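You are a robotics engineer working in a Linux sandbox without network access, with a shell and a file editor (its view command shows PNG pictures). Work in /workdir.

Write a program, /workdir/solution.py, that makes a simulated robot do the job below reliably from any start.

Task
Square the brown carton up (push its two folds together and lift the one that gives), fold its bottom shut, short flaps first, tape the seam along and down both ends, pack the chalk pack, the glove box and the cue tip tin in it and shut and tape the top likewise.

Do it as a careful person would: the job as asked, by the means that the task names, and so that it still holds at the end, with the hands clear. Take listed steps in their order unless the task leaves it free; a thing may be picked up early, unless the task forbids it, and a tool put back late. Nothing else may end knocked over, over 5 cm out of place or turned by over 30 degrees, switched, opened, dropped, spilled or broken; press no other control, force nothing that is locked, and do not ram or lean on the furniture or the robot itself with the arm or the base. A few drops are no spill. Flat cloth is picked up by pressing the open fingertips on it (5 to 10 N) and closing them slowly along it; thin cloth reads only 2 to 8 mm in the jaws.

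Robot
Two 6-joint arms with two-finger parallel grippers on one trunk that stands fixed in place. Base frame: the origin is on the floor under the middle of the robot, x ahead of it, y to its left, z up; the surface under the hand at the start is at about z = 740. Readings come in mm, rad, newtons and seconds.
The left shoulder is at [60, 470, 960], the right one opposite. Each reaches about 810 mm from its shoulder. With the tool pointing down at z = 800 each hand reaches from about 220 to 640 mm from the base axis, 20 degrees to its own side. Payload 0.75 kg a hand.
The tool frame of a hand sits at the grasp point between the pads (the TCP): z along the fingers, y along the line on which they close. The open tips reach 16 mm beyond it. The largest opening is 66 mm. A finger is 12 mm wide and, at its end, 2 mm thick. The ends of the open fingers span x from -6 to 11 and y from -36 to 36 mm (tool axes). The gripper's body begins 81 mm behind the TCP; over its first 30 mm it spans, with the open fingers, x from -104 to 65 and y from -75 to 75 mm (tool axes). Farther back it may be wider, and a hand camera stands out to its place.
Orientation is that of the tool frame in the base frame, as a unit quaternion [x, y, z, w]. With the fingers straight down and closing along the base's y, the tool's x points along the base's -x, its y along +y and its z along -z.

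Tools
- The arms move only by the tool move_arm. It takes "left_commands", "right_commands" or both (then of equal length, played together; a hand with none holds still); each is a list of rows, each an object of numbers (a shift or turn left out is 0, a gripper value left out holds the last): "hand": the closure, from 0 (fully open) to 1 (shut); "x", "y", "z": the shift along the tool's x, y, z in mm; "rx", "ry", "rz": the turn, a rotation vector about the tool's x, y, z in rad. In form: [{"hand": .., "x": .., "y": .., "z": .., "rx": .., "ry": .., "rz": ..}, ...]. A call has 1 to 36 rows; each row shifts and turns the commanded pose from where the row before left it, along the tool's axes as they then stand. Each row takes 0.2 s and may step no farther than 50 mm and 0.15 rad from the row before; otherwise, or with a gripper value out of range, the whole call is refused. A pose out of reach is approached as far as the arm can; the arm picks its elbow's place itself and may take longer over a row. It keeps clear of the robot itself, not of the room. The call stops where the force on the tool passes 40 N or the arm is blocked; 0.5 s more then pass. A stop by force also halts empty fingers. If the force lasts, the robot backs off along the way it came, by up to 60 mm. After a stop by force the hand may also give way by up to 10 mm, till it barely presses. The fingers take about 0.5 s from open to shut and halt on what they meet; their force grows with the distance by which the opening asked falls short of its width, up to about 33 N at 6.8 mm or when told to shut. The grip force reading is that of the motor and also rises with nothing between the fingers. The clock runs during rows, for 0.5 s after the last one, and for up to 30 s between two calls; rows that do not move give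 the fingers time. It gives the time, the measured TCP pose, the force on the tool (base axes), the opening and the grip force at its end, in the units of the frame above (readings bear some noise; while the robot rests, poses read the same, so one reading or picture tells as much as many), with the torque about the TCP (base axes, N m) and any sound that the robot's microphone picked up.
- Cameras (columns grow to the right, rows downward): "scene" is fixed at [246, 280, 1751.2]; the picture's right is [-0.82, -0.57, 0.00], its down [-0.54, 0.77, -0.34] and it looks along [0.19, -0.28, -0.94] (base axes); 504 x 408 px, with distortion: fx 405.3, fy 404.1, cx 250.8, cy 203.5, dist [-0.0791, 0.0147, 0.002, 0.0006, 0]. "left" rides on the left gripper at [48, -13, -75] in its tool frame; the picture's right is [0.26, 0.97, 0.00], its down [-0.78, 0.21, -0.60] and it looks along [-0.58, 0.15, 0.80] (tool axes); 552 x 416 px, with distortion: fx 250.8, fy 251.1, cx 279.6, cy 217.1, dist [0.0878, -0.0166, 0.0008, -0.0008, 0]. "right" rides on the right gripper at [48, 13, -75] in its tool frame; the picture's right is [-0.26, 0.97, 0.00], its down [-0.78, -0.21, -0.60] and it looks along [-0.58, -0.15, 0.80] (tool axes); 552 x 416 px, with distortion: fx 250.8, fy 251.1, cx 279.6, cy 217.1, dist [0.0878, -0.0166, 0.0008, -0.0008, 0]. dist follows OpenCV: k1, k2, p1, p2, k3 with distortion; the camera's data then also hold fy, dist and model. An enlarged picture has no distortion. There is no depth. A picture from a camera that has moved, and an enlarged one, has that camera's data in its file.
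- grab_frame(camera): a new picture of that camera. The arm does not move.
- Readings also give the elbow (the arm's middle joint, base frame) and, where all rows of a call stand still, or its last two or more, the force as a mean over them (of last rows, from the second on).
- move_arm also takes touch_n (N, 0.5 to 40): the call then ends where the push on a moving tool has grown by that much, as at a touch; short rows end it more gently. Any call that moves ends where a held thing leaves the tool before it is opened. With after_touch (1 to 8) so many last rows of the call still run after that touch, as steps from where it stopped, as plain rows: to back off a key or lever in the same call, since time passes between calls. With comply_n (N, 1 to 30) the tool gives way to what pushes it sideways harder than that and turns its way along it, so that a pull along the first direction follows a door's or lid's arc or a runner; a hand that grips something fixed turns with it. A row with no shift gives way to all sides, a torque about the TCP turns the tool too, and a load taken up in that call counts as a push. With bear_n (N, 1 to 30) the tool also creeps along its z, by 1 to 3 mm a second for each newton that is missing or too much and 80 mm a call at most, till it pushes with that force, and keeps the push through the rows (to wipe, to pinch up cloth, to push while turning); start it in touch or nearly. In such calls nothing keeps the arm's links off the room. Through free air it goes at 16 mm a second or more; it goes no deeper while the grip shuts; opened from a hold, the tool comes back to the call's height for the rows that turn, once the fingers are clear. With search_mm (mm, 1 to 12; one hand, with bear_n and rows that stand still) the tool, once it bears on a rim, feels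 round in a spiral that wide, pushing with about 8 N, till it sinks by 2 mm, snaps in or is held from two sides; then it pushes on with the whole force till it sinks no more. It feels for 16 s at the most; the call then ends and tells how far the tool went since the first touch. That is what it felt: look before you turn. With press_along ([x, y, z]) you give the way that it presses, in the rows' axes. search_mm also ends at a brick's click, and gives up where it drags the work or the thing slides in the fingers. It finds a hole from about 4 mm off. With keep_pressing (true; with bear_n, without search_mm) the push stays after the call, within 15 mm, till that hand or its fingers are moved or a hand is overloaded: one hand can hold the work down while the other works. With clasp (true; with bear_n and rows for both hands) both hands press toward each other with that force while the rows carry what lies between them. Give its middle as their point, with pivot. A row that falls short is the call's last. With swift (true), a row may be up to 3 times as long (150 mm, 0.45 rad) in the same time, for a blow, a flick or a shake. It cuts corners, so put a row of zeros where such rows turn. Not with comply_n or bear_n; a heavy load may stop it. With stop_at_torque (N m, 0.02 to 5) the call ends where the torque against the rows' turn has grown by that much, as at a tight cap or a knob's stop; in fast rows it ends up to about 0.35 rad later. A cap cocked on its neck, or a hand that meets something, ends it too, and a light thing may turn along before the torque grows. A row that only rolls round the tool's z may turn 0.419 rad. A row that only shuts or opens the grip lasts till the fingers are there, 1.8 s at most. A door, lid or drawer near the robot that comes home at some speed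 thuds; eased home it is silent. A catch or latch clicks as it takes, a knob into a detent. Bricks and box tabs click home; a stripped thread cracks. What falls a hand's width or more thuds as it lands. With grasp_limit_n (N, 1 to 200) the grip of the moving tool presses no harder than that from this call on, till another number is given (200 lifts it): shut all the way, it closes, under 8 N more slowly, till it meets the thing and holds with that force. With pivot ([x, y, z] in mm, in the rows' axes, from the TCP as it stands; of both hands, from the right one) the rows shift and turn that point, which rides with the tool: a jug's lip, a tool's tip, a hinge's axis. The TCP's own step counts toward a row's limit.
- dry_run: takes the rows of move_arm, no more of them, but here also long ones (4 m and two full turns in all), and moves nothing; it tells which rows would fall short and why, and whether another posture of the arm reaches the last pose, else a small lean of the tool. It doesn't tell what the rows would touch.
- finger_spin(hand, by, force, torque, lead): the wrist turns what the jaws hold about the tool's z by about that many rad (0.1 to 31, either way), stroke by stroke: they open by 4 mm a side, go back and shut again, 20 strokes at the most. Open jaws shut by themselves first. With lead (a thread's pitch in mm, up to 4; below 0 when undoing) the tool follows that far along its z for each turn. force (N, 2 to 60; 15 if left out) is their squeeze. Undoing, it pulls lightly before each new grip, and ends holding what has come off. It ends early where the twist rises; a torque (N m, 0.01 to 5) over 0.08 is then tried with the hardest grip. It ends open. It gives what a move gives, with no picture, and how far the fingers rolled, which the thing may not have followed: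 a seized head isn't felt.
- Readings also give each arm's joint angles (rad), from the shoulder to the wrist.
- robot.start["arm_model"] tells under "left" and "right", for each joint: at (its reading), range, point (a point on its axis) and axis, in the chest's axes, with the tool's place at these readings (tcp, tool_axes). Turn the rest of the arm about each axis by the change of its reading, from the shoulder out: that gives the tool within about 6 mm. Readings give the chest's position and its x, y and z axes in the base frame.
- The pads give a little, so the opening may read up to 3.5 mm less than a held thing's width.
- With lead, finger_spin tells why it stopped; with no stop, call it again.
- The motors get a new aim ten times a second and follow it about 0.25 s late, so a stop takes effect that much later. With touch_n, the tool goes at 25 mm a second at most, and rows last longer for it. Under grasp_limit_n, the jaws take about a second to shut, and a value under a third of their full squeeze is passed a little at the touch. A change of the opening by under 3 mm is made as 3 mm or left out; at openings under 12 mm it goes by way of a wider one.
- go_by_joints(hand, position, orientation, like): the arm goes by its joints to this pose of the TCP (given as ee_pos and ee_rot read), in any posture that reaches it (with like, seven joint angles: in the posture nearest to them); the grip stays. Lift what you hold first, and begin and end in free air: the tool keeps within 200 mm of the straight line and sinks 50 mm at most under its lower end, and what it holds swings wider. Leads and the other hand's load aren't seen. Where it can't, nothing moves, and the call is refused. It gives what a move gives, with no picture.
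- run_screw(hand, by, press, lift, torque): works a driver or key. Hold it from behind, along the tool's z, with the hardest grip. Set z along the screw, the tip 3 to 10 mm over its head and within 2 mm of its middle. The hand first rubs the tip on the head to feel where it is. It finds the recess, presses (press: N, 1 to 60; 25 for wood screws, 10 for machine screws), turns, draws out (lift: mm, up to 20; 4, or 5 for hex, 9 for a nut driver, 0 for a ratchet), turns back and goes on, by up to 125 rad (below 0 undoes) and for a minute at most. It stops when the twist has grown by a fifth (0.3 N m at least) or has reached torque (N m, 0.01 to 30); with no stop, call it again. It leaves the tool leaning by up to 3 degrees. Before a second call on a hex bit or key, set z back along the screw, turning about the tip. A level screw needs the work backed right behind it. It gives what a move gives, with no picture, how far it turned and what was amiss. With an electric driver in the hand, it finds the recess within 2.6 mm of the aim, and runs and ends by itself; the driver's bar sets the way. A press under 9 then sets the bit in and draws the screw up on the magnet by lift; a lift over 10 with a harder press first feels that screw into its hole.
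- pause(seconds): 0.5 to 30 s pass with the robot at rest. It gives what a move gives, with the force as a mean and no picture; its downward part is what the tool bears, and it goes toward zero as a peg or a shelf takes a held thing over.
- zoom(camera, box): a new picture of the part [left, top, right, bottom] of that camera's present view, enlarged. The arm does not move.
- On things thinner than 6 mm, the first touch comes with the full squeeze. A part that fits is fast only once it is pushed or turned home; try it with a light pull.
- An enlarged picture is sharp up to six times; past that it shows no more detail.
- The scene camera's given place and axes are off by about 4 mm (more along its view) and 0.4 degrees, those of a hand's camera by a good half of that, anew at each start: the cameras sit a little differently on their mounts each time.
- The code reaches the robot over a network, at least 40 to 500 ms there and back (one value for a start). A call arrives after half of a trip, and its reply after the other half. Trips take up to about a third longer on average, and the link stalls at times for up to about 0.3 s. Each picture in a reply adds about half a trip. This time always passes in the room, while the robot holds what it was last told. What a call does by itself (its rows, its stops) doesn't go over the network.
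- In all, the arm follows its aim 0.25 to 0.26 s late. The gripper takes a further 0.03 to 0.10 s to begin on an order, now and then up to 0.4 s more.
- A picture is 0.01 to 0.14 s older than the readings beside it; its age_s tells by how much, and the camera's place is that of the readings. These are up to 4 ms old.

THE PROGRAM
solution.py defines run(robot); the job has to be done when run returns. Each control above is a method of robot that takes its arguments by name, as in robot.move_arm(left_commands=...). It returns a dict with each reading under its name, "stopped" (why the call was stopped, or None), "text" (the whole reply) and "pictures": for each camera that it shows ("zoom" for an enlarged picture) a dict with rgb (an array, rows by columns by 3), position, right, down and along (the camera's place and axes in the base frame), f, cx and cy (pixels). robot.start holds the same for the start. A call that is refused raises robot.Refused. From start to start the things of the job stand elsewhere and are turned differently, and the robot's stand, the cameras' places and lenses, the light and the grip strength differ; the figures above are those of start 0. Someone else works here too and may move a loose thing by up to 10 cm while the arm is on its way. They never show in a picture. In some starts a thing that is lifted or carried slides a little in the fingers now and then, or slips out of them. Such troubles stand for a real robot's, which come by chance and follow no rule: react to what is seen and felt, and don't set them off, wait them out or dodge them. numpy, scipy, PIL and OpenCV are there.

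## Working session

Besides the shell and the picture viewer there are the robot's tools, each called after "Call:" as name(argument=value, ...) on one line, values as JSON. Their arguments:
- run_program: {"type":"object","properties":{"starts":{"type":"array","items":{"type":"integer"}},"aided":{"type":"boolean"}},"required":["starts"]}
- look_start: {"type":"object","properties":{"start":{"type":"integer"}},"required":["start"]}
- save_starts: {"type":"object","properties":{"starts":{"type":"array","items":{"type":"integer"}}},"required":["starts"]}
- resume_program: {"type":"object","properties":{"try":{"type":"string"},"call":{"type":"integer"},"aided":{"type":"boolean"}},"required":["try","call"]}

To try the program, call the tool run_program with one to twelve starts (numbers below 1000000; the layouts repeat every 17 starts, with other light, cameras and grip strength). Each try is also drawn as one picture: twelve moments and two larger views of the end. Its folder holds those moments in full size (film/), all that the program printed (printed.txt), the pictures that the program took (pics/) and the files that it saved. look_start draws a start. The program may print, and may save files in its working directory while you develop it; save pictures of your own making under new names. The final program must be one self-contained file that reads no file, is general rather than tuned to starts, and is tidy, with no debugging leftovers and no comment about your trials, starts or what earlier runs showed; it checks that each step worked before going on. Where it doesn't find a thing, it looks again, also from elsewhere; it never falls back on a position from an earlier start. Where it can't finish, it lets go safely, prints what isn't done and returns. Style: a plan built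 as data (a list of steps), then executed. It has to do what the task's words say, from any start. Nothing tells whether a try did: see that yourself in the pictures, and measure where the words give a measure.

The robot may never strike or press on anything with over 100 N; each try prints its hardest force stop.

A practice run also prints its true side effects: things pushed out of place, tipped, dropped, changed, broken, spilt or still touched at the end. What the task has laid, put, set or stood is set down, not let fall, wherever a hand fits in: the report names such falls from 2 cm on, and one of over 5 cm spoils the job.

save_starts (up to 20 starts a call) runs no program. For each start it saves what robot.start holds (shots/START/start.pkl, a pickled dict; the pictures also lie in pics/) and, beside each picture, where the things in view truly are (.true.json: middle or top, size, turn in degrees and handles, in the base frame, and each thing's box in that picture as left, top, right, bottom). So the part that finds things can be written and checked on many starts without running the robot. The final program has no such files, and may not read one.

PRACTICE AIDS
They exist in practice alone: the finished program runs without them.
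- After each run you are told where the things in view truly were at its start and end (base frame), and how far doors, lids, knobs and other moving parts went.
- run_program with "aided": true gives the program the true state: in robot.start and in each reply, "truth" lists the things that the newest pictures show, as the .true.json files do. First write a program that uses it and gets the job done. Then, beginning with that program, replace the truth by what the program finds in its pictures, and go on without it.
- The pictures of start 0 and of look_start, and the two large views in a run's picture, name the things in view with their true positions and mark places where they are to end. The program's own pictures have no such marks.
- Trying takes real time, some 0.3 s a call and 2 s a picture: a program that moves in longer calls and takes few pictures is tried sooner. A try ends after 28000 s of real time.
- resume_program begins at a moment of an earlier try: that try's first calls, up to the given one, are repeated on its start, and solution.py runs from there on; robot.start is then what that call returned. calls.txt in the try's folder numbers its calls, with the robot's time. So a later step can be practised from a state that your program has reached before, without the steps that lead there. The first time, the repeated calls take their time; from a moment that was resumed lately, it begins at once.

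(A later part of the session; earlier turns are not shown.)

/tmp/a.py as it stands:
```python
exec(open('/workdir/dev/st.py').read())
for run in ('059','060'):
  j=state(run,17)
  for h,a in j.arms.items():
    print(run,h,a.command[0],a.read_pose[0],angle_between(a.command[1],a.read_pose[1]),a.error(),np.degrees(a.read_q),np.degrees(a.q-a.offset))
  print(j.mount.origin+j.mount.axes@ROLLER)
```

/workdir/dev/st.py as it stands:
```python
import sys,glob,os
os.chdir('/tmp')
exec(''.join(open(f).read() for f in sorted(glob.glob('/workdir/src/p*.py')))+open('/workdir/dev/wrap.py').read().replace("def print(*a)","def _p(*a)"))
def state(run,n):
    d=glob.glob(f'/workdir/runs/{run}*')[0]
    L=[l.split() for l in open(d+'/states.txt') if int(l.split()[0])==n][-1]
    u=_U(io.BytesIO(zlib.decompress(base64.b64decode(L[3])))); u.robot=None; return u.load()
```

View /tmp/m.png

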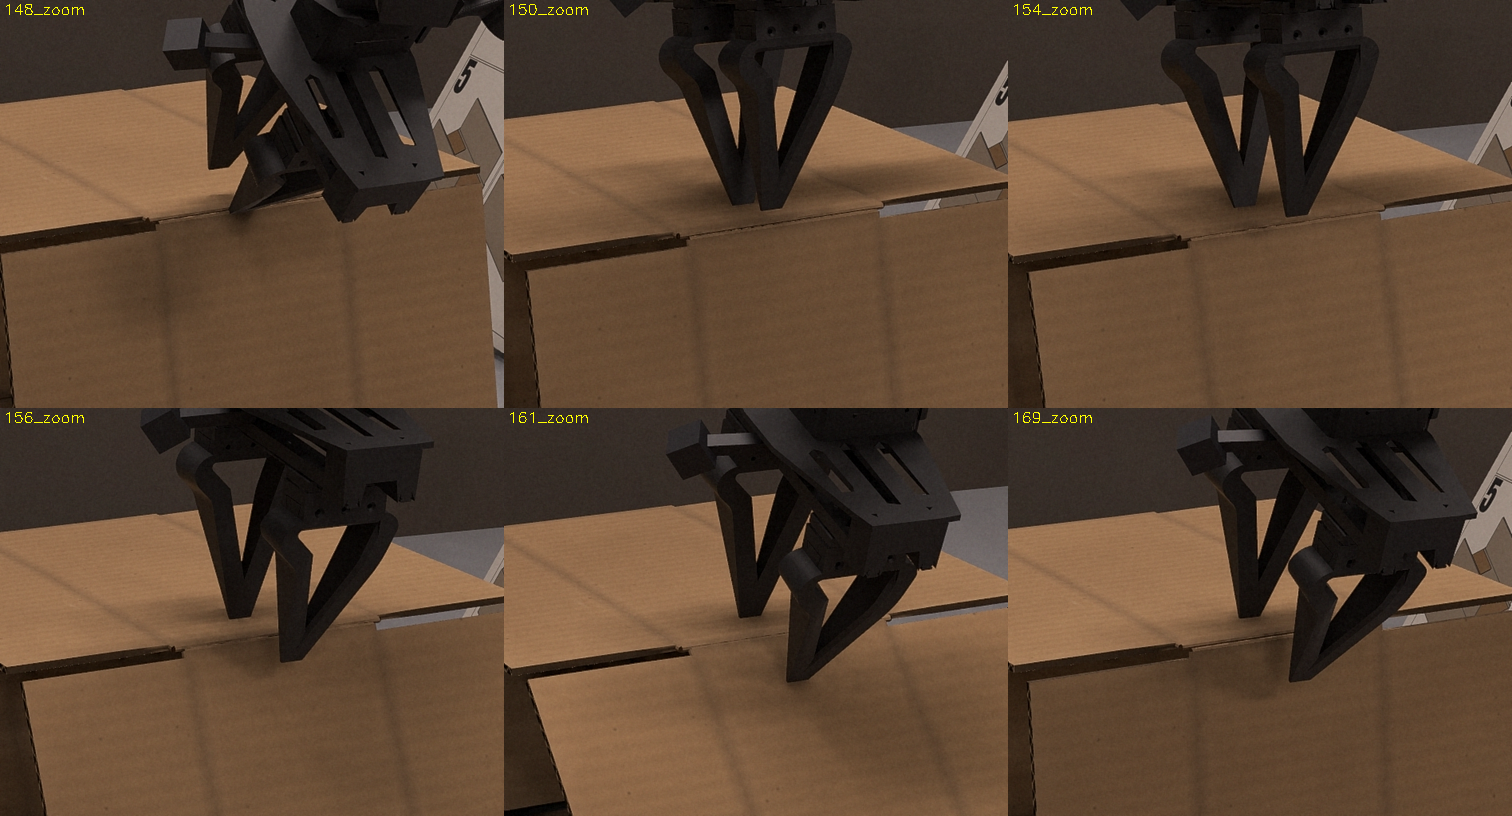

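```bash
cd /workdir; wc -l src/*.py; cat src/p9_plan.py; cat tools/mk.sh; cat dev/wrap.py; cat dev/a.py
```

```text
  230 src/p1_base.py
  477 src/p2_see.py
  233 src/p3_job.py
   66 src/p4_steps.py
  234 src/p5_items.py
  318 src/p6_carton.py
  267 src/p7_tape.py
   68 src/p8_pack.py
   62 src/p9_plan.py
 1955 total


# ---------------------------------------------------------------- the plan

Step = namedtuple("Step", "title action arguments")

PLAN = [Step(title, action, arguments) for title, action, *arguments in (
    ("learn how the arms and cameras are misread", calibrate),
    ("clear the work area", make_ready, ITEMS),
    ("square the carton up", square),
    ("stand it bottom up", tumble, onto_its_top, Carton(INVERTED, FOLDING_POSE)),
    ("fold the bottom's short flaps", fold_short_flaps, 155),
    ("fold the bottom's long flaps", fold_long_flaps),
    ("tape the bottom", tape_seam),
    ("put the tape gun back", return_gun),
    ("check the bottom's tape", inspect_tape),
    ("stand it on its bottom", tumble, onto_its_bottom, Carton(UPRIGHT, PACKING_POSE)),
    ("spread the top's long flaps", spread_long_flaps),
    ("pack the chalk pack", pack, CHALK, -30, -30, 0),
    ("pack the glove box", pack, GLOVE, 30, -29, 0),
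    ("pack the cue tip tin", pack, TIN, 42, 42, 11),
    ("fold the top's short flaps", fold_short_flaps, 148),
    ("fold the top's long flaps", fold_long_flaps),
    ("tape the top", tape_seam),
    ("put the tape gun back", return_gun),
    ("check the top's tape", inspect_tape),
    ("take the hands clear", Job.look_out),
)]
ATTEMPTS = 4


def succeeds(job, title, action, *arguments):
    try:
        action(job, *arguments)
        return True
    except (Setback, job.robot.Refused, ValueError) as trouble:
        print(f"Setback while trying to {title}: {trouble}")
        return False


def let_go(job):
    """Backs the hands out and lays down whatever they still hold."""
    for title, action in (("back out", Job.withdraw), ("set a thing down", set_down), ("put the tape gun back", return_gun)):
        any(succeeds(job, title, action) for _ in range(2))


def carry_out(job, step):
    for _ in range(ATTEMPTS):
        if succeeds(job, step.title, step.action, *step.arguments):
            return True
        let_go(job)
    return False


def run(robot):
    job = Job(robot)
    for i, step in enumerate(PLAN):
        if not carry_out(job, step):
            succeeds(job, PLAN[-1].title, PLAN[-1].action)
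            print("Not done: " + "; ".join(later.title for later in PLAN[i:]))
            return
    print("The carton is packed and taped.")
#!/bin/bash
# mk.sh [python lines appended]
cd /workdir; cat src/p*.py dev/wrap.py dev/resume.py > solution.py; for l in "$@"; do if [ -f "$l" ]; then cat "$l"; else echo "$l"; fi >> solution.py; done; python3 -c "import ast;ast.parse(open('solution.py').read())"

# ======================= dev wrapper
import pickle, base64, io, time, zlib, traceback
np.set_printoptions(precision=1, suppress=True, linewidth=220)
_log=open('log.txt','a'); T={}; J=[None]; NC=[0]
def print(*a): _log.write(' '.join(str(x) for x in a)+'\n'); _log.flush()
class Proxy:
    def __init__(s,r): s._r=r; s.start=r.start; s.Refused=r.Refused; s.t=r.start.get('clock',0); s.last=r.start
    def __getattr__(s,n):
        f=getattr(s._r,n)
        def g(**k):
            t0=s.t; r=f(**k); NC[0]+=1; s.t=r.get('clock',s.t)
            if 'left_ee_pos' in r: s.last=r
            if r.get('truth'):
                for t in r['truth']: T[t['name']]=dict(t,n=NC[0])
            for key in r:
                if ('sound' in key or 'heard' in key) and r[key]: print('  SOUND',key,s.t,str(r[key])[:100])
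            odd=[l for l in r.get('text','').splitlines() if l.strip() and l.split(':')[0] not in r and 'picture' not in l[:30]]
            if odd: open('texts.txt','a').write(f"#{NC[0]} {n} {' | '.join(odd)[:600]}\n")
            if n=='move_arm' and not r.get('stopped') and s.t-t0<0.2*max(len(k.get(h+'_commands',[])) for h in SIDE): print('  SHORT',s.t-t0,r['text'][:900])
            if r.get('stopped'): print('  STOP',s.t,r['stopped'][:250])
            return r
        return g
class _P(pickle.Pickler):
    def persistent_id(s,o):
        if isinstance(o,Proxy): return 'robot'
        if isinstance(o,View): return 'none'
        if isinstance(o,type) and globals().get(o.__name__) is o: return 'c'+o.__name__
class _U(pickle.Unpickler):
    def persistent_load(s,i): return s.robot if i=='robot' else None if i=='none' else globals()[i[1:]]
def dump(job,i):
    b=io.BytesIO(); _P(b).dump(job); open('states.txt','a').write(f'{i} {NC[0]} {job.robot.t} {base64.b64encode(zlib.compress(b.getvalue())).decode()}\n')
def tstate():
    s=''; c=T.get('brown carton'); n=max([t['n'] for t in T.values()]+[0])
    for k,t in sorted(T.items(),key=lambda v:v[0].split()[::-1]):
        if 'now' in t and t['n']>=n-3 and abs(t['now'])>0.9:
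            w=k.split()[2:]; s+=f" {''.join(x[0] if x!='bottom' else 'B' for x in w[:-1])}{'W' if w[-1]=='wall' else ''}={t['now']:.0f}"
    for k in ITEMS:
        t=T.get(k); f=T.get('brown carton')
        if t and f and t['n']>=n-3 and t['centre'][1]<90 and J[0].carton.stance==UPRIGHT:
            s+=f" {k[:2]}{np.r_[J[0].carton.local(np.array(t['centre'])),t['centre'][2]].round()}"
    return s
def tpose(c):
    n=max([t['n'] for t in T.values()]+[0]); g=lambda k:T[k] if k in T and T[k]['n']>=n-3 else None
    f=g('brown carton')
    if not f: return None
    if c.stance==LYING: return np.array([*f['centre'][:2],c.pose[2]+wrap(f['yaw']+90-c.pose[2],180)])
    yaw=c.pose[2]+wrap(f['yaw']-c.pose[2],180); w=heading(yaw+90); p=np.array(f['centre'],float); p=p+w*76.75*np.sign((c.point(0,0,0)-p)@w)
    return np.array([p[0],p[1],yaw])
def show(tag,hands=SIDE):
    j=J[0]
    for h in hands:
        a=j.arms[h]; print(f"  {tag} t={j.robot.t:.0f} {h[0]} aim{a.aim.p} err{a.error()} re{angle_between(a.pose()[1],a.aim.R):.1f} F{np.array(j.robot.last[h+'_ft_force'])} op{a.opening}")
def snap(tag,target=None,radius=200):
    j=J[0]; j.views(j.carton_middle() if target is None else target,radius,()); t=tpose(j.carton)
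    print(f'  {tag} t={j.robot.t:.0f} #{NC[0]}',None if t is None else t,'tilt',T.get('brown carton',{}).get('tilt'),tstate())
_refine=refine; LASTFIT=[None]
def refine(*a,**k): LASTFIT[0]=_refine(*a,**k); return LASTFIT[0]
def fs(): f=LASTFIT[0]; return f'n{f.edges} s{f.share:.2f} d{f.doubt[:3].max():.1f}' if f else ''
_find_carton=find_carton
def find_carton(views,e):
    c=_find_carton(views,e); x=LASTFIT[0].x; t=tpose(e.given(x))
    print(f'  carton #{NC[0]}',x,fs(),'' if c else 'REJECT','err',None if t is None else x[:3]-t,tstate()); return c
_find_thing=find_thing
def find_thing(views,name,*a,**k):
    LASTFIT[0]=None; x=_find_thing(views,name,*a,**k); t=T.get('red tape gun' if name==GUN else name)
    print(f'  {name} #{NC[0]}',x,fs(),'err',None if x is None or t is None else np.r_[x[:2]-t['centre'][:2],wrap(x[2]-t['yaw'],KINDS[name].period or 1e-6)],'' if x is not None else t and t['centre']); return x
_fit_trims=fit_trims
def fit_trims(views,m,c):
    r=_fit_trims(views,m,c); t=tpose(c); print('  trims',len(views),f'res {r[2]:.2f}','err',None if t is None else r[0]-t,r[1]['left'][6:],r[1]['right'][6:]); return r
import json
_view=Job.view
def view(s,camera,box=None):
    v=_view(s,camera,box); open('views.txt','a').write(json.dumps([NC[0],camera,np.median(s.greys[camera] or [np.full(3,135.)],0).tolist(),None if v.joints is None else v.joints.tolist(),v.C.tolist(),v.R.tolist()])+'\n'); return v
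Job.view=view
FIRST,LAST=0,99
def run(robot):
    px=Proxy(robot); first=0
    if robot.start.get('clock',0)>0:
        first,NC[0],_,b=RESUME; u=_U(io.BytesIO(zlib.decompress(base64.b64decode(b)))); u.robot=px; job=u.load(); [job.__dict__.setdefault(k,v) for k,v in Job(px).__dict__.items()]; job.view('scene')
    else: job=Job(px)
    J[0]=job
    for i,step in list(enumerate(PLAN))[first:LAST+1]:
        dump(job,i); print(f'== {i} {step.title} t={px.t:.0f} #{NC[0]}')
        try: ok=carry_out(job,step) if RETRY else step.action(job,*step.arguments) or True
        except Exception: print(" <".join(f.name for f in traceback.extract_tb(__import__("sys").exc_info()[2])[1:]),"\nEXC",traceback.format_exc().splitlines()[-1]); return
        if not ok: print('GAVE UP'); return
    dump(job,i+1); print(f'== end t={px.t:.0f} #{NC[0]}')
RETRY=False
_travel=Job.travel
def travel(s,**g):
    _travel(s,**g)
    for h in g:
        a=s.arms[h]; e=norm(a.error()); r=angle_between(a.pose()[1],a.aim.R)
        if e>13 or r>2.5: print(f'  ASTRAY {h} #{NC[0]} {a.error()} {r:.1f}',np.degrees(a.read_q).round())
Job.travel=travel
_mg=measure_gun
def measure_gun(job):
    try: _mg(job)
    finally: print('  mount droop',round(job.mount.droop),fs(),'op',job.arms['right'].opening)
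_roll=roll
def roll(job,c,way,holder=None,step=6):
    _roll(job,c,way,holder,step); print('  roll',way[-1][:3],job.arms['right'].error(),job.arms['left'].error(),job.arms['right'].opening)
RETRY=True; ATTEMPTS=2
```

```bash
cd /workdir; cat src/p7_tape.py
```

```text
# ---------------------------------------------------------------- the tape gun

HANDLE = np.array([-76.0, -17, GUN_MIDDLE])
ROLLER = np.array([142.0, -51, GUN_MIDDLE])
HANDLE_WIDTH = 24
PADS = np.array([0, 0, 12.0])
HOISTING = ((60, 160, 8), (-2, 55, 3), (0, 0, 3), (10, 120, 3), (30, 230, 4), (10, 290, 4))
LAYING_DOWN = ((90, 280, 18), (140, 226, 24), (104, 200, 22), (64, 167, 18), (29, 118, 14), (7, 61, 9), (0, 15, 4), (0, -1, 3),
               (-2, 45, 3), (-7, 130, 3))


@dataclass
class Mount:
    """How the gun sits in the right hand's tool frame."""
    axes: np.ndarray
    origin: np.ndarray

    @property
    def droop(self):
        return np.degrees(np.arctan2(self.axes[2, 0], self.axes[0, 0]))

    def moved(self, droop=0.0, twist=0.0, slide=ZERO):
        """The gun turned between the pads, twisted against them about its roller's axis, and slid."""
        R = turn(-Y * droop) @ turn(self.axes[:, 2] * twist)
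        return Mount(R @ self.axes, PADS + R @ (self.origin + self.axes @ slide - PADS))


def mount_gun(job, mount):
    arm = job.arms["right"]
    job.held["right"], job.mount = GUN, mount
    arm.weight, arm.weight_at = 4.0, mount.origin + mount.axes @ [10, -5, GUN_MIDDLE]
    arm.carried = np.array([[154, -51, 4], [154, -51, 53], [36, 63, 4], [36, 63, 53], [90, 9, 4], [90, 9, 53]]) \
        @ mount.axes.T + mount.origin


def holding_gun(job, roller, ahead, lean, twist=0, push=ZERO):
    """The aim that has the roller there, rolling against `ahead` with the handle leaning that way."""
    down, right, mount = leaning(ahead, lean), cross(ahead, Z), job.mount.moved(twist=twist)
    axes = np.column_stack([down, cross(right, down), right])
    return Aim(roller, axes @ mount.axes.T, push, 1, mount.origin + mount.axes @ ROLLER)


def handle_path(job, pose, stops):
    """Aims over the lying gun's handle, as (forth, up, lean); a little askew if the wrist cannot turn just so."""
    handle = turn(Z * pose[2]) @ HANDLE + [pose[0], pose[1], TABLE]

    def path(askew):
        ahead = heading(pose[2] + askew)
        return [Aim(handle + ahead * forth + Z * up, frame(leaning(ahead, lean), ahead), grip=1, at=PADS)
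                for forth, up, lean in stops]

    return path(max(range(-14, 15, 2), key=lambda askew: min(job.arms["right"].ease(path(askew)), 4) - abs(askew) / 10))


def at_home(job, pose):
    return job.gun_home is not None and norm(pose[:2] - job.gun_home[:2]) < 30 and abs(wrap(pose[2] - job.gun_home[2])) < 20


def reach_for_gun(job):
    """Brings the open fingers over the gun's handle, looking twice on the way; gives the gun's pose."""
    for _ in range(4):
        job.locate([GUN], "right")
        pose = job.things[GUN]
        hover, near = (aim.but(grip=closure_for(55)) for aim in handle_path(job, pose, HOISTING)[:2])
        job.travel(right=hover)
        if sighted(job, GUN, "right", hover.p):
            job.move(25, 2, right=near)
            if not has_moved(job.views(hover.p, 200, ["right"]), GUN, pose):
                return pose
            job.move(25, right=hover)
    raise Setback("the tape gun does not stay put")


def take_gun(job, strayed=False):
    """Takes the tape gun by its handle and lets it swing into line with the fingers."""
    pose = reach_for_gun(job)
    aim, *hoist = handle_path(job, pose, HOISTING)[2:]
    job.move(8, 2, right=aim.but(grip=None))
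    miss = aim.R.T @ job.arms["right"].error() * [1, 0, 1]
    job.grip("right", 1, 7, grasp_limit_n=16)
    if not holds(job, "right", HANDLE_WIDTH):
        release(job, "right", 55)
        raise Setback("the tape gun's handle is not between the fingers")
    if not strayed and not at_home(job, pose):
        job.gun_home = pose
    axes = aim.R.T @ frame(Z, aim.R[:, 0])
    mount_gun(job, Mount(axes, PADS - axes @ HANDLE - miss).moved(72))
    job.move(20, right=hoist)
    job.grip("right", 1, 3, grasp_limit_n=200)


def measure_gun(job):
    """Looks along the gun with the hand's own camera to learn how it has settled in the grip."""
    if not holds(job, "right", HANDLE_WIDTH):
        raise Setback("the tape gun has slipped out of the hand")
    shape, views = Boxes.of(TAPE_ROLL + gun_handle(30)), [job.view("right")]
    p, R = job.arms["right"].pose()

    def build(x):
        mount = job.mount.moved(x[0], x[1], np.array(x[2:]))
        return shape.placed(R @ mount.axes, p + R @ mount.origin)

    fit = max((refine(views, build, WARM, [droop, 0, 0, 0, 0], (10, 2, 3, 1, 2), (14, 8, 4, 3), 4)
               for droop in range(-15, 16, 5)), key=lambda fit: fit.edges)
    if fit.edges < 25 or fit.share < 0.6:
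        raise Setback("the tape gun is not to be seen in the hand")
    mount_gun(job, job.mount.moved(fit.x[0], 0, fit.x[2:]))
    if not 50 < job.mount.droop < 90:
        raise Setback("the tape gun hangs askew in the hand")


def lay_gun_down(job):
    """Lays the tape gun down at its place; it turns level in the grip once its roller meets the table."""
    hover, *arc, aim, near, clear = handle_path(job, job.gun_home, LAYING_DOWN)
    job.travel(right=hover)
    job.move(15, right=arc)
    job.arms["right"].weight = 0.0
    job.move(6, 2, right=aim)
    release(job, "right", 55)
    job.move((10, 25), right=[near.but(grip=None), clear.but(grip=None)])


def return_gun(job):
    """Sees to it that the tape gun lies where it was taken, taking it up again if it has come to lie elsewhere."""
    if "right" not in job.held:
        return
    for _ in range(3):
        if holds(job, "right", HANDLE_WIDTH):
            lay_gun_down(job)
        else:
            release(job, "right", 55)
        job.locate([GUN], "right")
        if at_home(job, job.things[GUN]):
            return
        take_gun(job, strayed=True)
    raise Setback("the tape gun is not back in its place")


# ---------------------------------------------------------------- taping

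# The roller's way: along the seam, over the shut flaps, the handle's lean, its twist in the grip, the push along and down.
# A firm push twists the handle by six degrees, till its tail lies against a finger.
BESIDE_THE_CARTON = ((80, 0, 10, 0, 0, 0),)
DOWN_THE_FAR_END = ((146, 15, 30, 0, 0, 0), (142, -15, 22, 0, 0, 0), (134, -40, 15, 0, 0, 0))
STICKING_ON = ((126, -40, 17, 6, -6, 0),)
UP_THE_FAR_END = ((126, -20, 23, 6, -6, 0), (126, -4, 29, 6, -6, 0))
OVER_THE_FAR_EDGE = ((124, 5, 32, 6, -4, 2), (112, 12, 35, 6, -1, 6), (95, 12, 38, 6, -1, 11), (65, 12, 38, 6, -1, 11))
ALONG_THE_SEAM = ((-70, 12, 44, 6, -1, 11),)
ROUND_THE_NEAR_EDGE = ((-105, 12, 46, 6, -1, 11), (-112, 12, 47, 0, 0, 3), (-124, 10, 50, -1, 0, 1), (-133, 2, 53, -1, 0, 0),
                       (-135, -9, 56, -1, 0, 0), (-133, -14, 56, 0, 0, 0))
DOWN_THE_NEAR_END = ((-126, -31, 55, -6, 6, 0), (-126, -44, 55, -6, 6, 0))
CUTTING = ((-126, -44, 42, -6, 6, 0), (-126, -44, 33, -6, 6, 0))
CLEAR_OF_THE_END = ((-145, -42, 34, -1, 0, 0), (-150, -20, 36, -1, 0, 0), (-155, 30, 40, -1, 0, 0))
PULLING_OFF = ((-195, 50, 55, 0, 0, 0),)
PAST_THE_CORNER = ((-155, 30, 20, 0, 0, 0),)


def roller_aims(job, c, way, across=0):
    ahead = c.axes[0]
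    return [holding_gun(job, c.point(along, across, c.crease + BOARD / 2 + height), ahead, lean, twist, ahead * forth - Z * down)
            for along, height, lean, twist, forth, down in way]


def straddle(c, height, down=0.0, forth=0.0):
    """The open left fingers, one on each long flap."""
    way = heading(c.pose[2] - 27)
    return Aim(c.point(-32, 0, c.crease + BOARD / 2 + height), frame(leaning(way, 45), way), c.axes[0] * forth - Z * down, 0,
               np.array([-5, 0, 16.0]))


def steadier(c, height, down=0.0, forth=0.0):
    """The shut left fingers, on the seam behind the gun."""
    way = heading(c.pose[2] - 85)
    return Aim(c.point(50, 0, c.crease + BOARD / 2 + height), frame(leaning(way, 45), -way), c.axes[0] * forth - Z * down, 1,
               np.array([5, 0, 16.0]))


def roll(job, c, way, holder=None, step=6):
    """Runs the roller along a way while the left hand holds the carton against it."""
    aims = roller_aims(job, c, way)
    left = {"left": [holder(c, 0, 19, -0.5 * aim.push @ c.axes[0]) for aim in aims]} if holder else {}
    job.move(step, right=aims, **left)


def lay_tape(job):
    """Shuts the long flaps with the left hand and runs the gun up the far end, along the seam and down the near end."""
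    job.carton = facing(job.carton, X)
    c = job.approach_carton(lambda c: {"left": straddle(c, 85), "right": roller_aims(job, c, BESIDE_THE_CARTON, -240)[0]})
    measure_gun(job)
    ahead, left = c.axes
    job.move((15, 7), left=[straddle(c, 50), straddle(c, 20, 9), straddle(c, 0, 18)])
    if job.arms["left"].error()[2] > 8:
        raise Setback("the long flaps do not shut")
    job.move(30, right=roller_aims(job, c, DOWN_THE_FAR_END, -120)[0])
    roll(job, c, DOWN_THE_FAR_END, straddle, (25, 15, 10))
    job.sounds = ""
    roll(job, c, STICKING_ON + UP_THE_FAR_END + OVER_THE_FAR_EDGE, straddle)
    if "rip" not in job.sounds:
        raise Setback("the tape has not taken hold of the far end")
    job.move((8, 10, 20, 30), left=[straddle(c, 0), straddle(c, 18), straddle(c, 50).but(left * 90),
                                    steadier(c, 90).but(left * 110 - ahead * 30)])
    roll(job, c, ALONG_THE_SEAM, step=8)
    job.move((30, 20, 6), left=[steadier(c, 70).but(left * 70), steadier(c, 15), steadier(c, 0), steadier(c, 0, 19)])
    roll(job, c, ROUND_THE_NEAR_EDGE + DOWN_THE_NEAR_END, steadier)
    roll(job, c, CUTTING, steadier)
    roll(job, c, CLEAR_OF_THE_END, steadier, (6, 12, 20))
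    if "snap" not in job.sounds:
        roll(job, c, PULLING_OFF, steadier, 15)
    job.move(30, right=roller_aims(job, c, PAST_THE_CORNER, -140) + roller_aims(job, c, BESIDE_THE_CARTON, -240))
    job.move((8, 25), left=[steadier(c, 0), steadier(c, 90).but(left * 60)])
    job.carton = replace(c, flaps=(90, 90, 90, 90), taped=True)


def taped_share(view, spots, left, normal):
    """The share of spots on a face's middle line that look more orange, on both sides of it, than the card beside them."""
    if unit(view.C - spots.mean(0)) @ normal < 0.25:
        return 0.0
    rgb = view.sample(view.project(spots[:, None] + np.array([-60, -50, 50, 60, -5, 5])[:, None] * left))
    orange = np.log(rgb[..., 0] / rgb[..., 2])
    return np.mean(orange[:, 4:].min(1) > np.median(orange[:, :4]) + 0.2)


def tape_spots(c):
    """Where the tape should show on the seam and on both ends, and the way that each of these faces."""
    parts = {"seam": (np.array([c.point(along, 0, c.crease + BOARD / 2) for along in range(-95, 96, 10)]), Z)}
    for name, s in (("near end", -1), ("far end", 1)):
        parts[name] = np.array([c.point(s * (LENGTH / 2 + BOARD), 0, c.crease - depth) for depth in range(10, 35, 4)]), s * c.axes[0]
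    return parts


def shows_taped_seam(job, c):
    spots, normal = tape_spots(c)["seam"]
    return any(taped_share(view, spots, c.axes[1], normal) > 0.85 for view in job.views(spots.mean(0), 200, SIDE))


def untaped_parts(job):
    """Looks at the seam and at both ends; names those where the tape does not lie."""
    job.carton = c = facing(job.locate_carton(), X)
    parts, left = tape_spots(c), c.axes[1]
    for rise, out in ((130, 100), (200, 140), (90, 120)):
        job.travel(left=gaze("left", c.point(115 + out, 200, c.crease + rise), c.point(100, 0, c.crease)),
                   right=gaze("right", c.point(-115 - out, -70, c.crease + rise + 80), c.point(-80, 0, c.crease)))
        views = job.views(job.carton_middle(), 200, SIDE)
        parts = {name: (spots, normal) for name, (spots, normal) in parts.items()
                 if max(taped_share(view, spots, left, normal) for view in views) < 0.85}
        if not parts:
            break
    return list(parts)


def tape_seam(job):
    carry(job, TAPING_POSE[job.carton.stance], 18)
    if "right" not in job.held:
        take_gun(job)
    lay_tape(job)


def inspect_tape(job):
    """Lays another strip over the first if that does not cover the seam and both ends."""
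    if untaped_parts(job):
        tape_seam(job)
        return_gun(job)
        missing = untaped_parts(job)
        if missing:
            raise Setback("no tape on the " + " and the ".join(missing))
```

```bash
cd /workdir; cat src/p3_job.py; cat src/p4_steps.py
```

```text
# ---------------------------------------------------------------- moving and looking

def mirrored(*points):
    return [(x, s * y, z) for x, y, z in points for s in (1, -1)]


HAND_POINTS = np.array(mirrored((-6, 35, 16), (11, 35, 16), (0, 41, -3), (0, 49, -25), (0, 62, -65), (22, 75, -85),
                                (-22, 75, -85), (-60, 30, -85), (-104, 30, -85), (-104, 30, -130), (65, 30, -72),
                                (0, 35, -200)), float)
LOOKOUTS = {"left": ((265, 235), (345, 300), (225, 170)), "right": ((265, -325), (345, -380), (225, -235))}
WORK_SPOT = np.array([410.0, -50, 820])


def camera_mount(hand):
    """The place and the axes (right, down, along) of a hand's camera in its tool frame."""
    s = SIDE[hand]
    return np.array([48.0, -13 * s, -75]), frame([-0.577, 0.153 * s, 0.802], [0.256 * s, 0.967, 0])


def camera_aim(hand, eye, target, roll):
    """The aim that puts a hand's camera at `eye` with the target in the part of the picture clear of the fingers."""
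    place, axes = camera_mount(hand)
    R = frame(target - eye, cross(Z, target - shoulder(hand))) @ turn(Z * roll) @ turn(-X * 17) @ axes.T
    return Aim(eye - R @ place, R, grip=0)


def gaze(hand, eye, target):
    """An aim within reach that looks at the target from about `eye`."""
    homewards = unit((shoulder(hand) - eye) * [1, 1, 0])
    aims = [camera_aim(hand, eye + homewards * back, target, roll)
            for back in (0, 25, 50, 80) for roll in (0, 25, -25, 50, -50, 75, -75)]
    return max(aims, key=lambda aim: min(joint_margin(inverse(hand, aim.p, aim.R)), 6))


def room_left(points, floor, back=630):
    """How far points keep from the floor height, the leaflet at the back and the robot's platform."""
    x, _, z = points.T
    return min((z - floor).min(), (back + 0.3 * (z - TABLE) - x).min(), np.maximum(x - 200, z - 835).min())


class Job:
    """The robot, its arms and what is known of the things on the table."""

    def __init__(self, robot):
        self.robot = robot
        self.arms = {hand: Arm(hand, robot.start) for hand in SIDE}
        self.trims = {"scene": np.zeros(6), "left": np.zeros(12), "right": np.zeros(12)}
        self.greys = {camera: [] for camera in self.trims}
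        self.scene = None
        self.carton = Carton(LYING, np.array([400.0, -60, 0]), 2.0)
        self.things = {}
        self.packed, self.offered = [], set()
        self.grasp = self.gun_home = self.mount = None
        self.held = {}
        self.sounds = ""

    def take(self, reply):
        if "left_ee_pos" in reply:
            for arm in self.arms.values():
                arm.read(reply)
        self.sounds += f" {reply.get('heard') or ''}"
        return reply

    def wait(self, seconds):
        self.take(self.robot.pause(seconds=seconds))

    def play(self, paths, **options):
        """Runs one aim a row for each hand given; a stop on the way is a setback."""
        n = max(map(len, paths.values()))
        for first in range(0, n, 36):
            try:
                rows = {hand + "_commands": [self.arms[hand].row(path[min(i, len(path) - 1)])
                                             for i in range(first, min(n, first + 36))] for hand, path in paths.items()}
                stopped = self.take(self.robot.move_arm(**rows, **options))["stopped"]
            except (Setback, self.robot.Refused) as trouble:
                stopped = str(trouble)
            if stopped:
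                for hand in paths:
                    self.arms[hand].restart()
                raise Setback(f"a move was stopped: {stopped}")

    def move(self, step=35, hold=0, **aims):
        """Straight moves through the aims of one hand or of both in step; `step` is in mm a row, per leg."""
        aims = {hand: v if isinstance(v, list) else [v] for hand, v in aims.items()}
        steps = step if isinstance(step, tuple) else (step,)
        paths, here = {hand: [] for hand in aims}, {hand: self.arms[hand].aim for hand in aims}
        for leg in range(max(map(len, aims.values()))):
            there = {hand: v[min(leg, len(v) - 1)] for hand, v in aims.items()}
            n = max(here[hand].rows_to(there[hand], steps[min(leg, len(steps) - 1)]) for hand in aims)
            for hand in aims:
                paths[hand] += [here[hand].towards(there[hand], k / n) for k in range(1, n + 1)]
            here = there
        self.play({hand: path + path[-1:] * hold for hand, path in paths.items()})

    def grip(self, hand, closure, rows=4, **options):
        self.play({hand: [self.arms[hand].aim.but(grip=closure)] * rows}, **options)

    def hand_points(self, hand, q):
        p, R = forward(hand, q)
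        return p + np.vstack([HAND_POINTS, self.arms[hand].carried]) @ R.T

    def route(self, hand, goal, others):
        """A path by the joints to the goal, raised as far as it takes to keep clear of everything."""
        arm, carton = self.arms[hand], self.carton.shape()
        start, end = arm.q, arm.joints_for(goal)
        if arm.margin(end) < -3:
            raise Setback(f"the {hand} arm cannot reach {np.round(goal.tcp)}")

        def clearance(q):
            points = self.hand_points(hand, q)
            apart = np.linalg.norm(points[:, None] - others, axis=2).min(initial=999) - 60
            return min(room_left(points, TABLE + 50), carton.distance(points) - 10, apart)

        def raised(q, lift):
            return q - lift * np.array([0, 1, -0.4, 0, 0, 0])

        def fill(stops):
            path = []
            for a, b in zip(stops, stops[1:]):
                poses = [Aim(*forward(hand, a + (b - a) * t)) for t in np.linspace(0, 1, 9)]
                span = max(max(norm(v.p - u.p) / 36, angle_between(u.R, v.R) / 7) for u, v in zip(poses, poses[1:]))
                n = int(np.ceil(max(8 * span, np.abs(b - a).max() / 0.2, 1)))
                path += [a + (b - a) * k / n for k in range(1, n + 1)]
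            return path

        enough, best = min(20, clearance(start) - 2, clearance(end) - 2), (-np.inf, [])
        for up, over in ((0, 0), (0, 0.2), (0.2, 0), (0.2, 0.2), (0, 0.45), (0.45, 0), (0.45, 0.45), (0.75, 0.75)):
            path = fill([start] + [raised(start, up)] * bool(up) + [raised(end, over)] * bool(over) + [end])
            best = max(best, (min(map(clearance, path)), path), key=lambda option: option[0])
            if best[0] >= enough:
                break
        return [Aim(*forward(hand, q), grip=goal.grip) for q in best[1][:-1]] + [goal]

    def travel(self, **goals):
        """Free moves of one hand or both to their goals."""
        still = [self.hand_points(hand, arm.q) for hand, arm in self.arms.items() if hand not in goals]
        others = np.vstack(still + [np.zeros((0, 3))])
        self.play({hand: self.route(hand, goal, others) for hand, goal in goals.items()})

    def free_hands(self):
        return [hand for hand in SIDE if hand not in self.held]

    def look_out(self, target=WORK_SPOT, choice=0):
        height = min(target[2] + 390, 1240)
        goals = {hand: gaze(hand, np.array([*LOOKOUTS[hand][choice], height]), target) for hand in self.free_hands()}
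        goals = {hand: goal for hand, goal in goals.items()
                 if np.abs(self.arms[hand].joints_for(goal) - self.arms[hand].q).max() > 0.05}
        if goals:
            self.travel(**goals)

    def view(self, camera, box=None):
        """A new view from a camera, whole or enlarged."""
        if box is None:
            picture = self.take(self.robot.grab_frame(camera=camera))["pictures"][camera]
            grey = table_grey(picture["rgb"])
            self.greys[camera] += [] if grey is None else [grey]
        else:
            picture = self.take(self.robot.zoom(camera=camera, box=box))["pictures"]["zoom"]
        white = np.median(self.greys[camera] or [np.full(3, 135.0)], 0)
        view = View(camera, picture, white, self.arms[camera].read_q if camera in SIDE else None)
        view.C, view.R = view.corrected(self.trims[camera])
        if camera == "scene" and box is None:
            self.scene = view
        return view

    def views(self, target, radius, hands):
        """Views from the hands as they stand, and from the scene camera enlarged round the target."""
        middle = self.scene.project(target)
        half = radius * self.scene.f / norm(target - self.scene.C) * self.scene.size / self.scene.size[1]
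        low, high = np.maximum(middle - half, 0), np.minimum(middle + half, self.scene.size)
        scene = [self.view("scene", [int(v) for v in (*low, *high)])] if (high - low > 20).all() else []
        return scene + [self.view(hand) for hand in hands]

    def carton_middle(self):
        c = self.carton
        if c.stance == LYING:
            return c.point(0, -75 * cos(c.skew), TABLE + 75 * sin(c.skew))
        return c.point(0, 0, c.crease - 40)

    def glance_at_carton(self):
        """The carton as it shows from where the hands are, or None."""
        return find_carton(self.views(self.carton_middle(), 250, self.free_hands()), self.carton)

    def locate_carton(self):
        for choice in range(3):
            self.look_out(self.carton_middle(), choice)
            found = self.glance_at_carton()
            if found:
                self.carton = found
                return found
        raise Setback("the carton is not to be seen as it should be")

    def approach_carton(self, hovers):
        """Brings the hands to their hovers by the carton and makes sure that it is still there."""
        before = self.carton
        self.travel(**hovers(before))
        found = self.glance_at_carton()
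        if found is None or norm(found.pose - before.pose) > 4:
            if norm(self.locate_carton().pose - before.pose) > 8:
                raise Setback("the carton has been moved")
            self.travel(**hovers(self.carton))
        return self.carton

    def locate(self, names, hand):
        """Finds loose things, looking with one hand from place after place until all are seen."""
        middle = np.array([470.0, 200 if hand == "left" else -460, TABLE])
        missing = list(names)
        for dx, dy, height in ((-120, 0, 380), (-20, 110, 330), (-170, -90, 330), (-80, -70, 300), (-160, 150, 300)):
            eye = middle + [dx, dy * SIDE[hand], height]
            self.travel(**{hand: gaze(hand, eye, middle + [0, dy * SIDE[hand] / 2, 0])})
            views = self.views(middle, 270, [hand])
            for name in list(missing):
                found = find_thing(views, name, self.things.get(name))
                if found is not None:
                    self.things[name] = found
                    missing.remove(name)
            if not missing:
                return
        raise Setback("not to be seen: " + ", ".join(missing))

    def withdraw(self):
        """Takes all pushes off and backs the hands out along their fingers and upwards."""
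        for hand, arm in self.arms.items():
            aim = Aim(*arm.pose())
            if aim.p[2] > TABLE + 300:
                continue
            for back, up in ((50, 70), (0, 90), (80, 20), (30, 20)):
                path = [aim, aim.but(Z * up / 4 - aim.R[:, 2] * back / 2), aim.but(Z * up - aim.R[:, 2] * back)]
                if arm.ease(path) > 0:
                    self.move(12, **{hand: path})
                    break


# ---------------------------------------------------------------- calibration

def survey_postures(job, hand, count, random):
    """Varied, safe postures from which a hand's camera sees the flat carton, in a short order."""
    arm, target, found = job.arms[hand], job.carton_middle(), []
    for _ in range(20000):
        rise = random.uniform(38, 90)
        line = heading(random.uniform(0, 360)) * cos(rise) + Z * sin(rise)
        aim = camera_aim(hand, target + line * random.uniform(260, 400), target, random.uniform(0, 360))
        q = arm.joints_for(aim)
        points = job.hand_points(hand, q)
        if arm.margin(q) > 9 and abs(q[3]) < 2.3 and room_left(points, TABLE + 60) > 30 \
                and (points[:, 1] * SIDE[hand]).min() > -160:
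            found.append((q, aim))
            if len(found) == count:
                break
    q = arm.q
    while found:
        found.sort(key=lambda option: np.abs((option[0] - q) * [2, 2, 2, 1, 1, 0.6]).max())
        q, aim = found.pop(0)
        yield aim


def calibrate(job):
    """Looks at the flat carton from many sides to learn how far joints and cameras are misread."""
    random = np.random.default_rng(len(job.greys["left"]))
    aside = {hand: gaze(hand, np.array([260.0, 520 * s, 1120]), np.array([400, 380 * s, TABLE])) for hand, s in SIDE.items()}
    job.travel(**aside)
    job.view("scene")

    def overview():
        views = [job.view("scene")] + job.views(job.carton_middle(), 300, ())
        found = find_carton(views, job.carton)
        if not found:
            job.look_out()
            found = job.glance_at_carton()
            job.travel(**aside)
        if not found:
            raise Setback("the flat carton is not to be seen")
        return views[-1], found

    scene, job.carton = overview()
    shape = job.carton.shape()
    seen = [(scene, refine([scene], lambda x: job.carton.given(x).shape(), CARD, job.carton.numbers(),
                           (10, 10, 5) + (0.01,) * 5).matches[0])]
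    for hand in SIDE:
        own = []
        for aim in survey_postures(job, hand, 18, random):
            job.travel(**{hand: aim})
            view = job.view(hand)
            match = edges_of(view, shape)
            own += [(view, match)] if match else []
        job.travel(**{hand: aside[hand]})
        if len(own) < 9:
            raise Setback(f"the {hand} camera saw too little of the carton")
        seen += own
    if norm(overview()[1].pose - job.carton.pose) > 3:
        raise Setback("the carton was moved during the survey")
    pose, trims, residual = fit_trims(*zip(*seen), job.carton)
    if residual > 0.45:
        raise Setback("the views of the carton disagree")
    job.carton.pose, job.trims = pose, trims
    for hand, arm in job.arms.items():
        arm.trim(np.radians(trims[hand][6:]))
```

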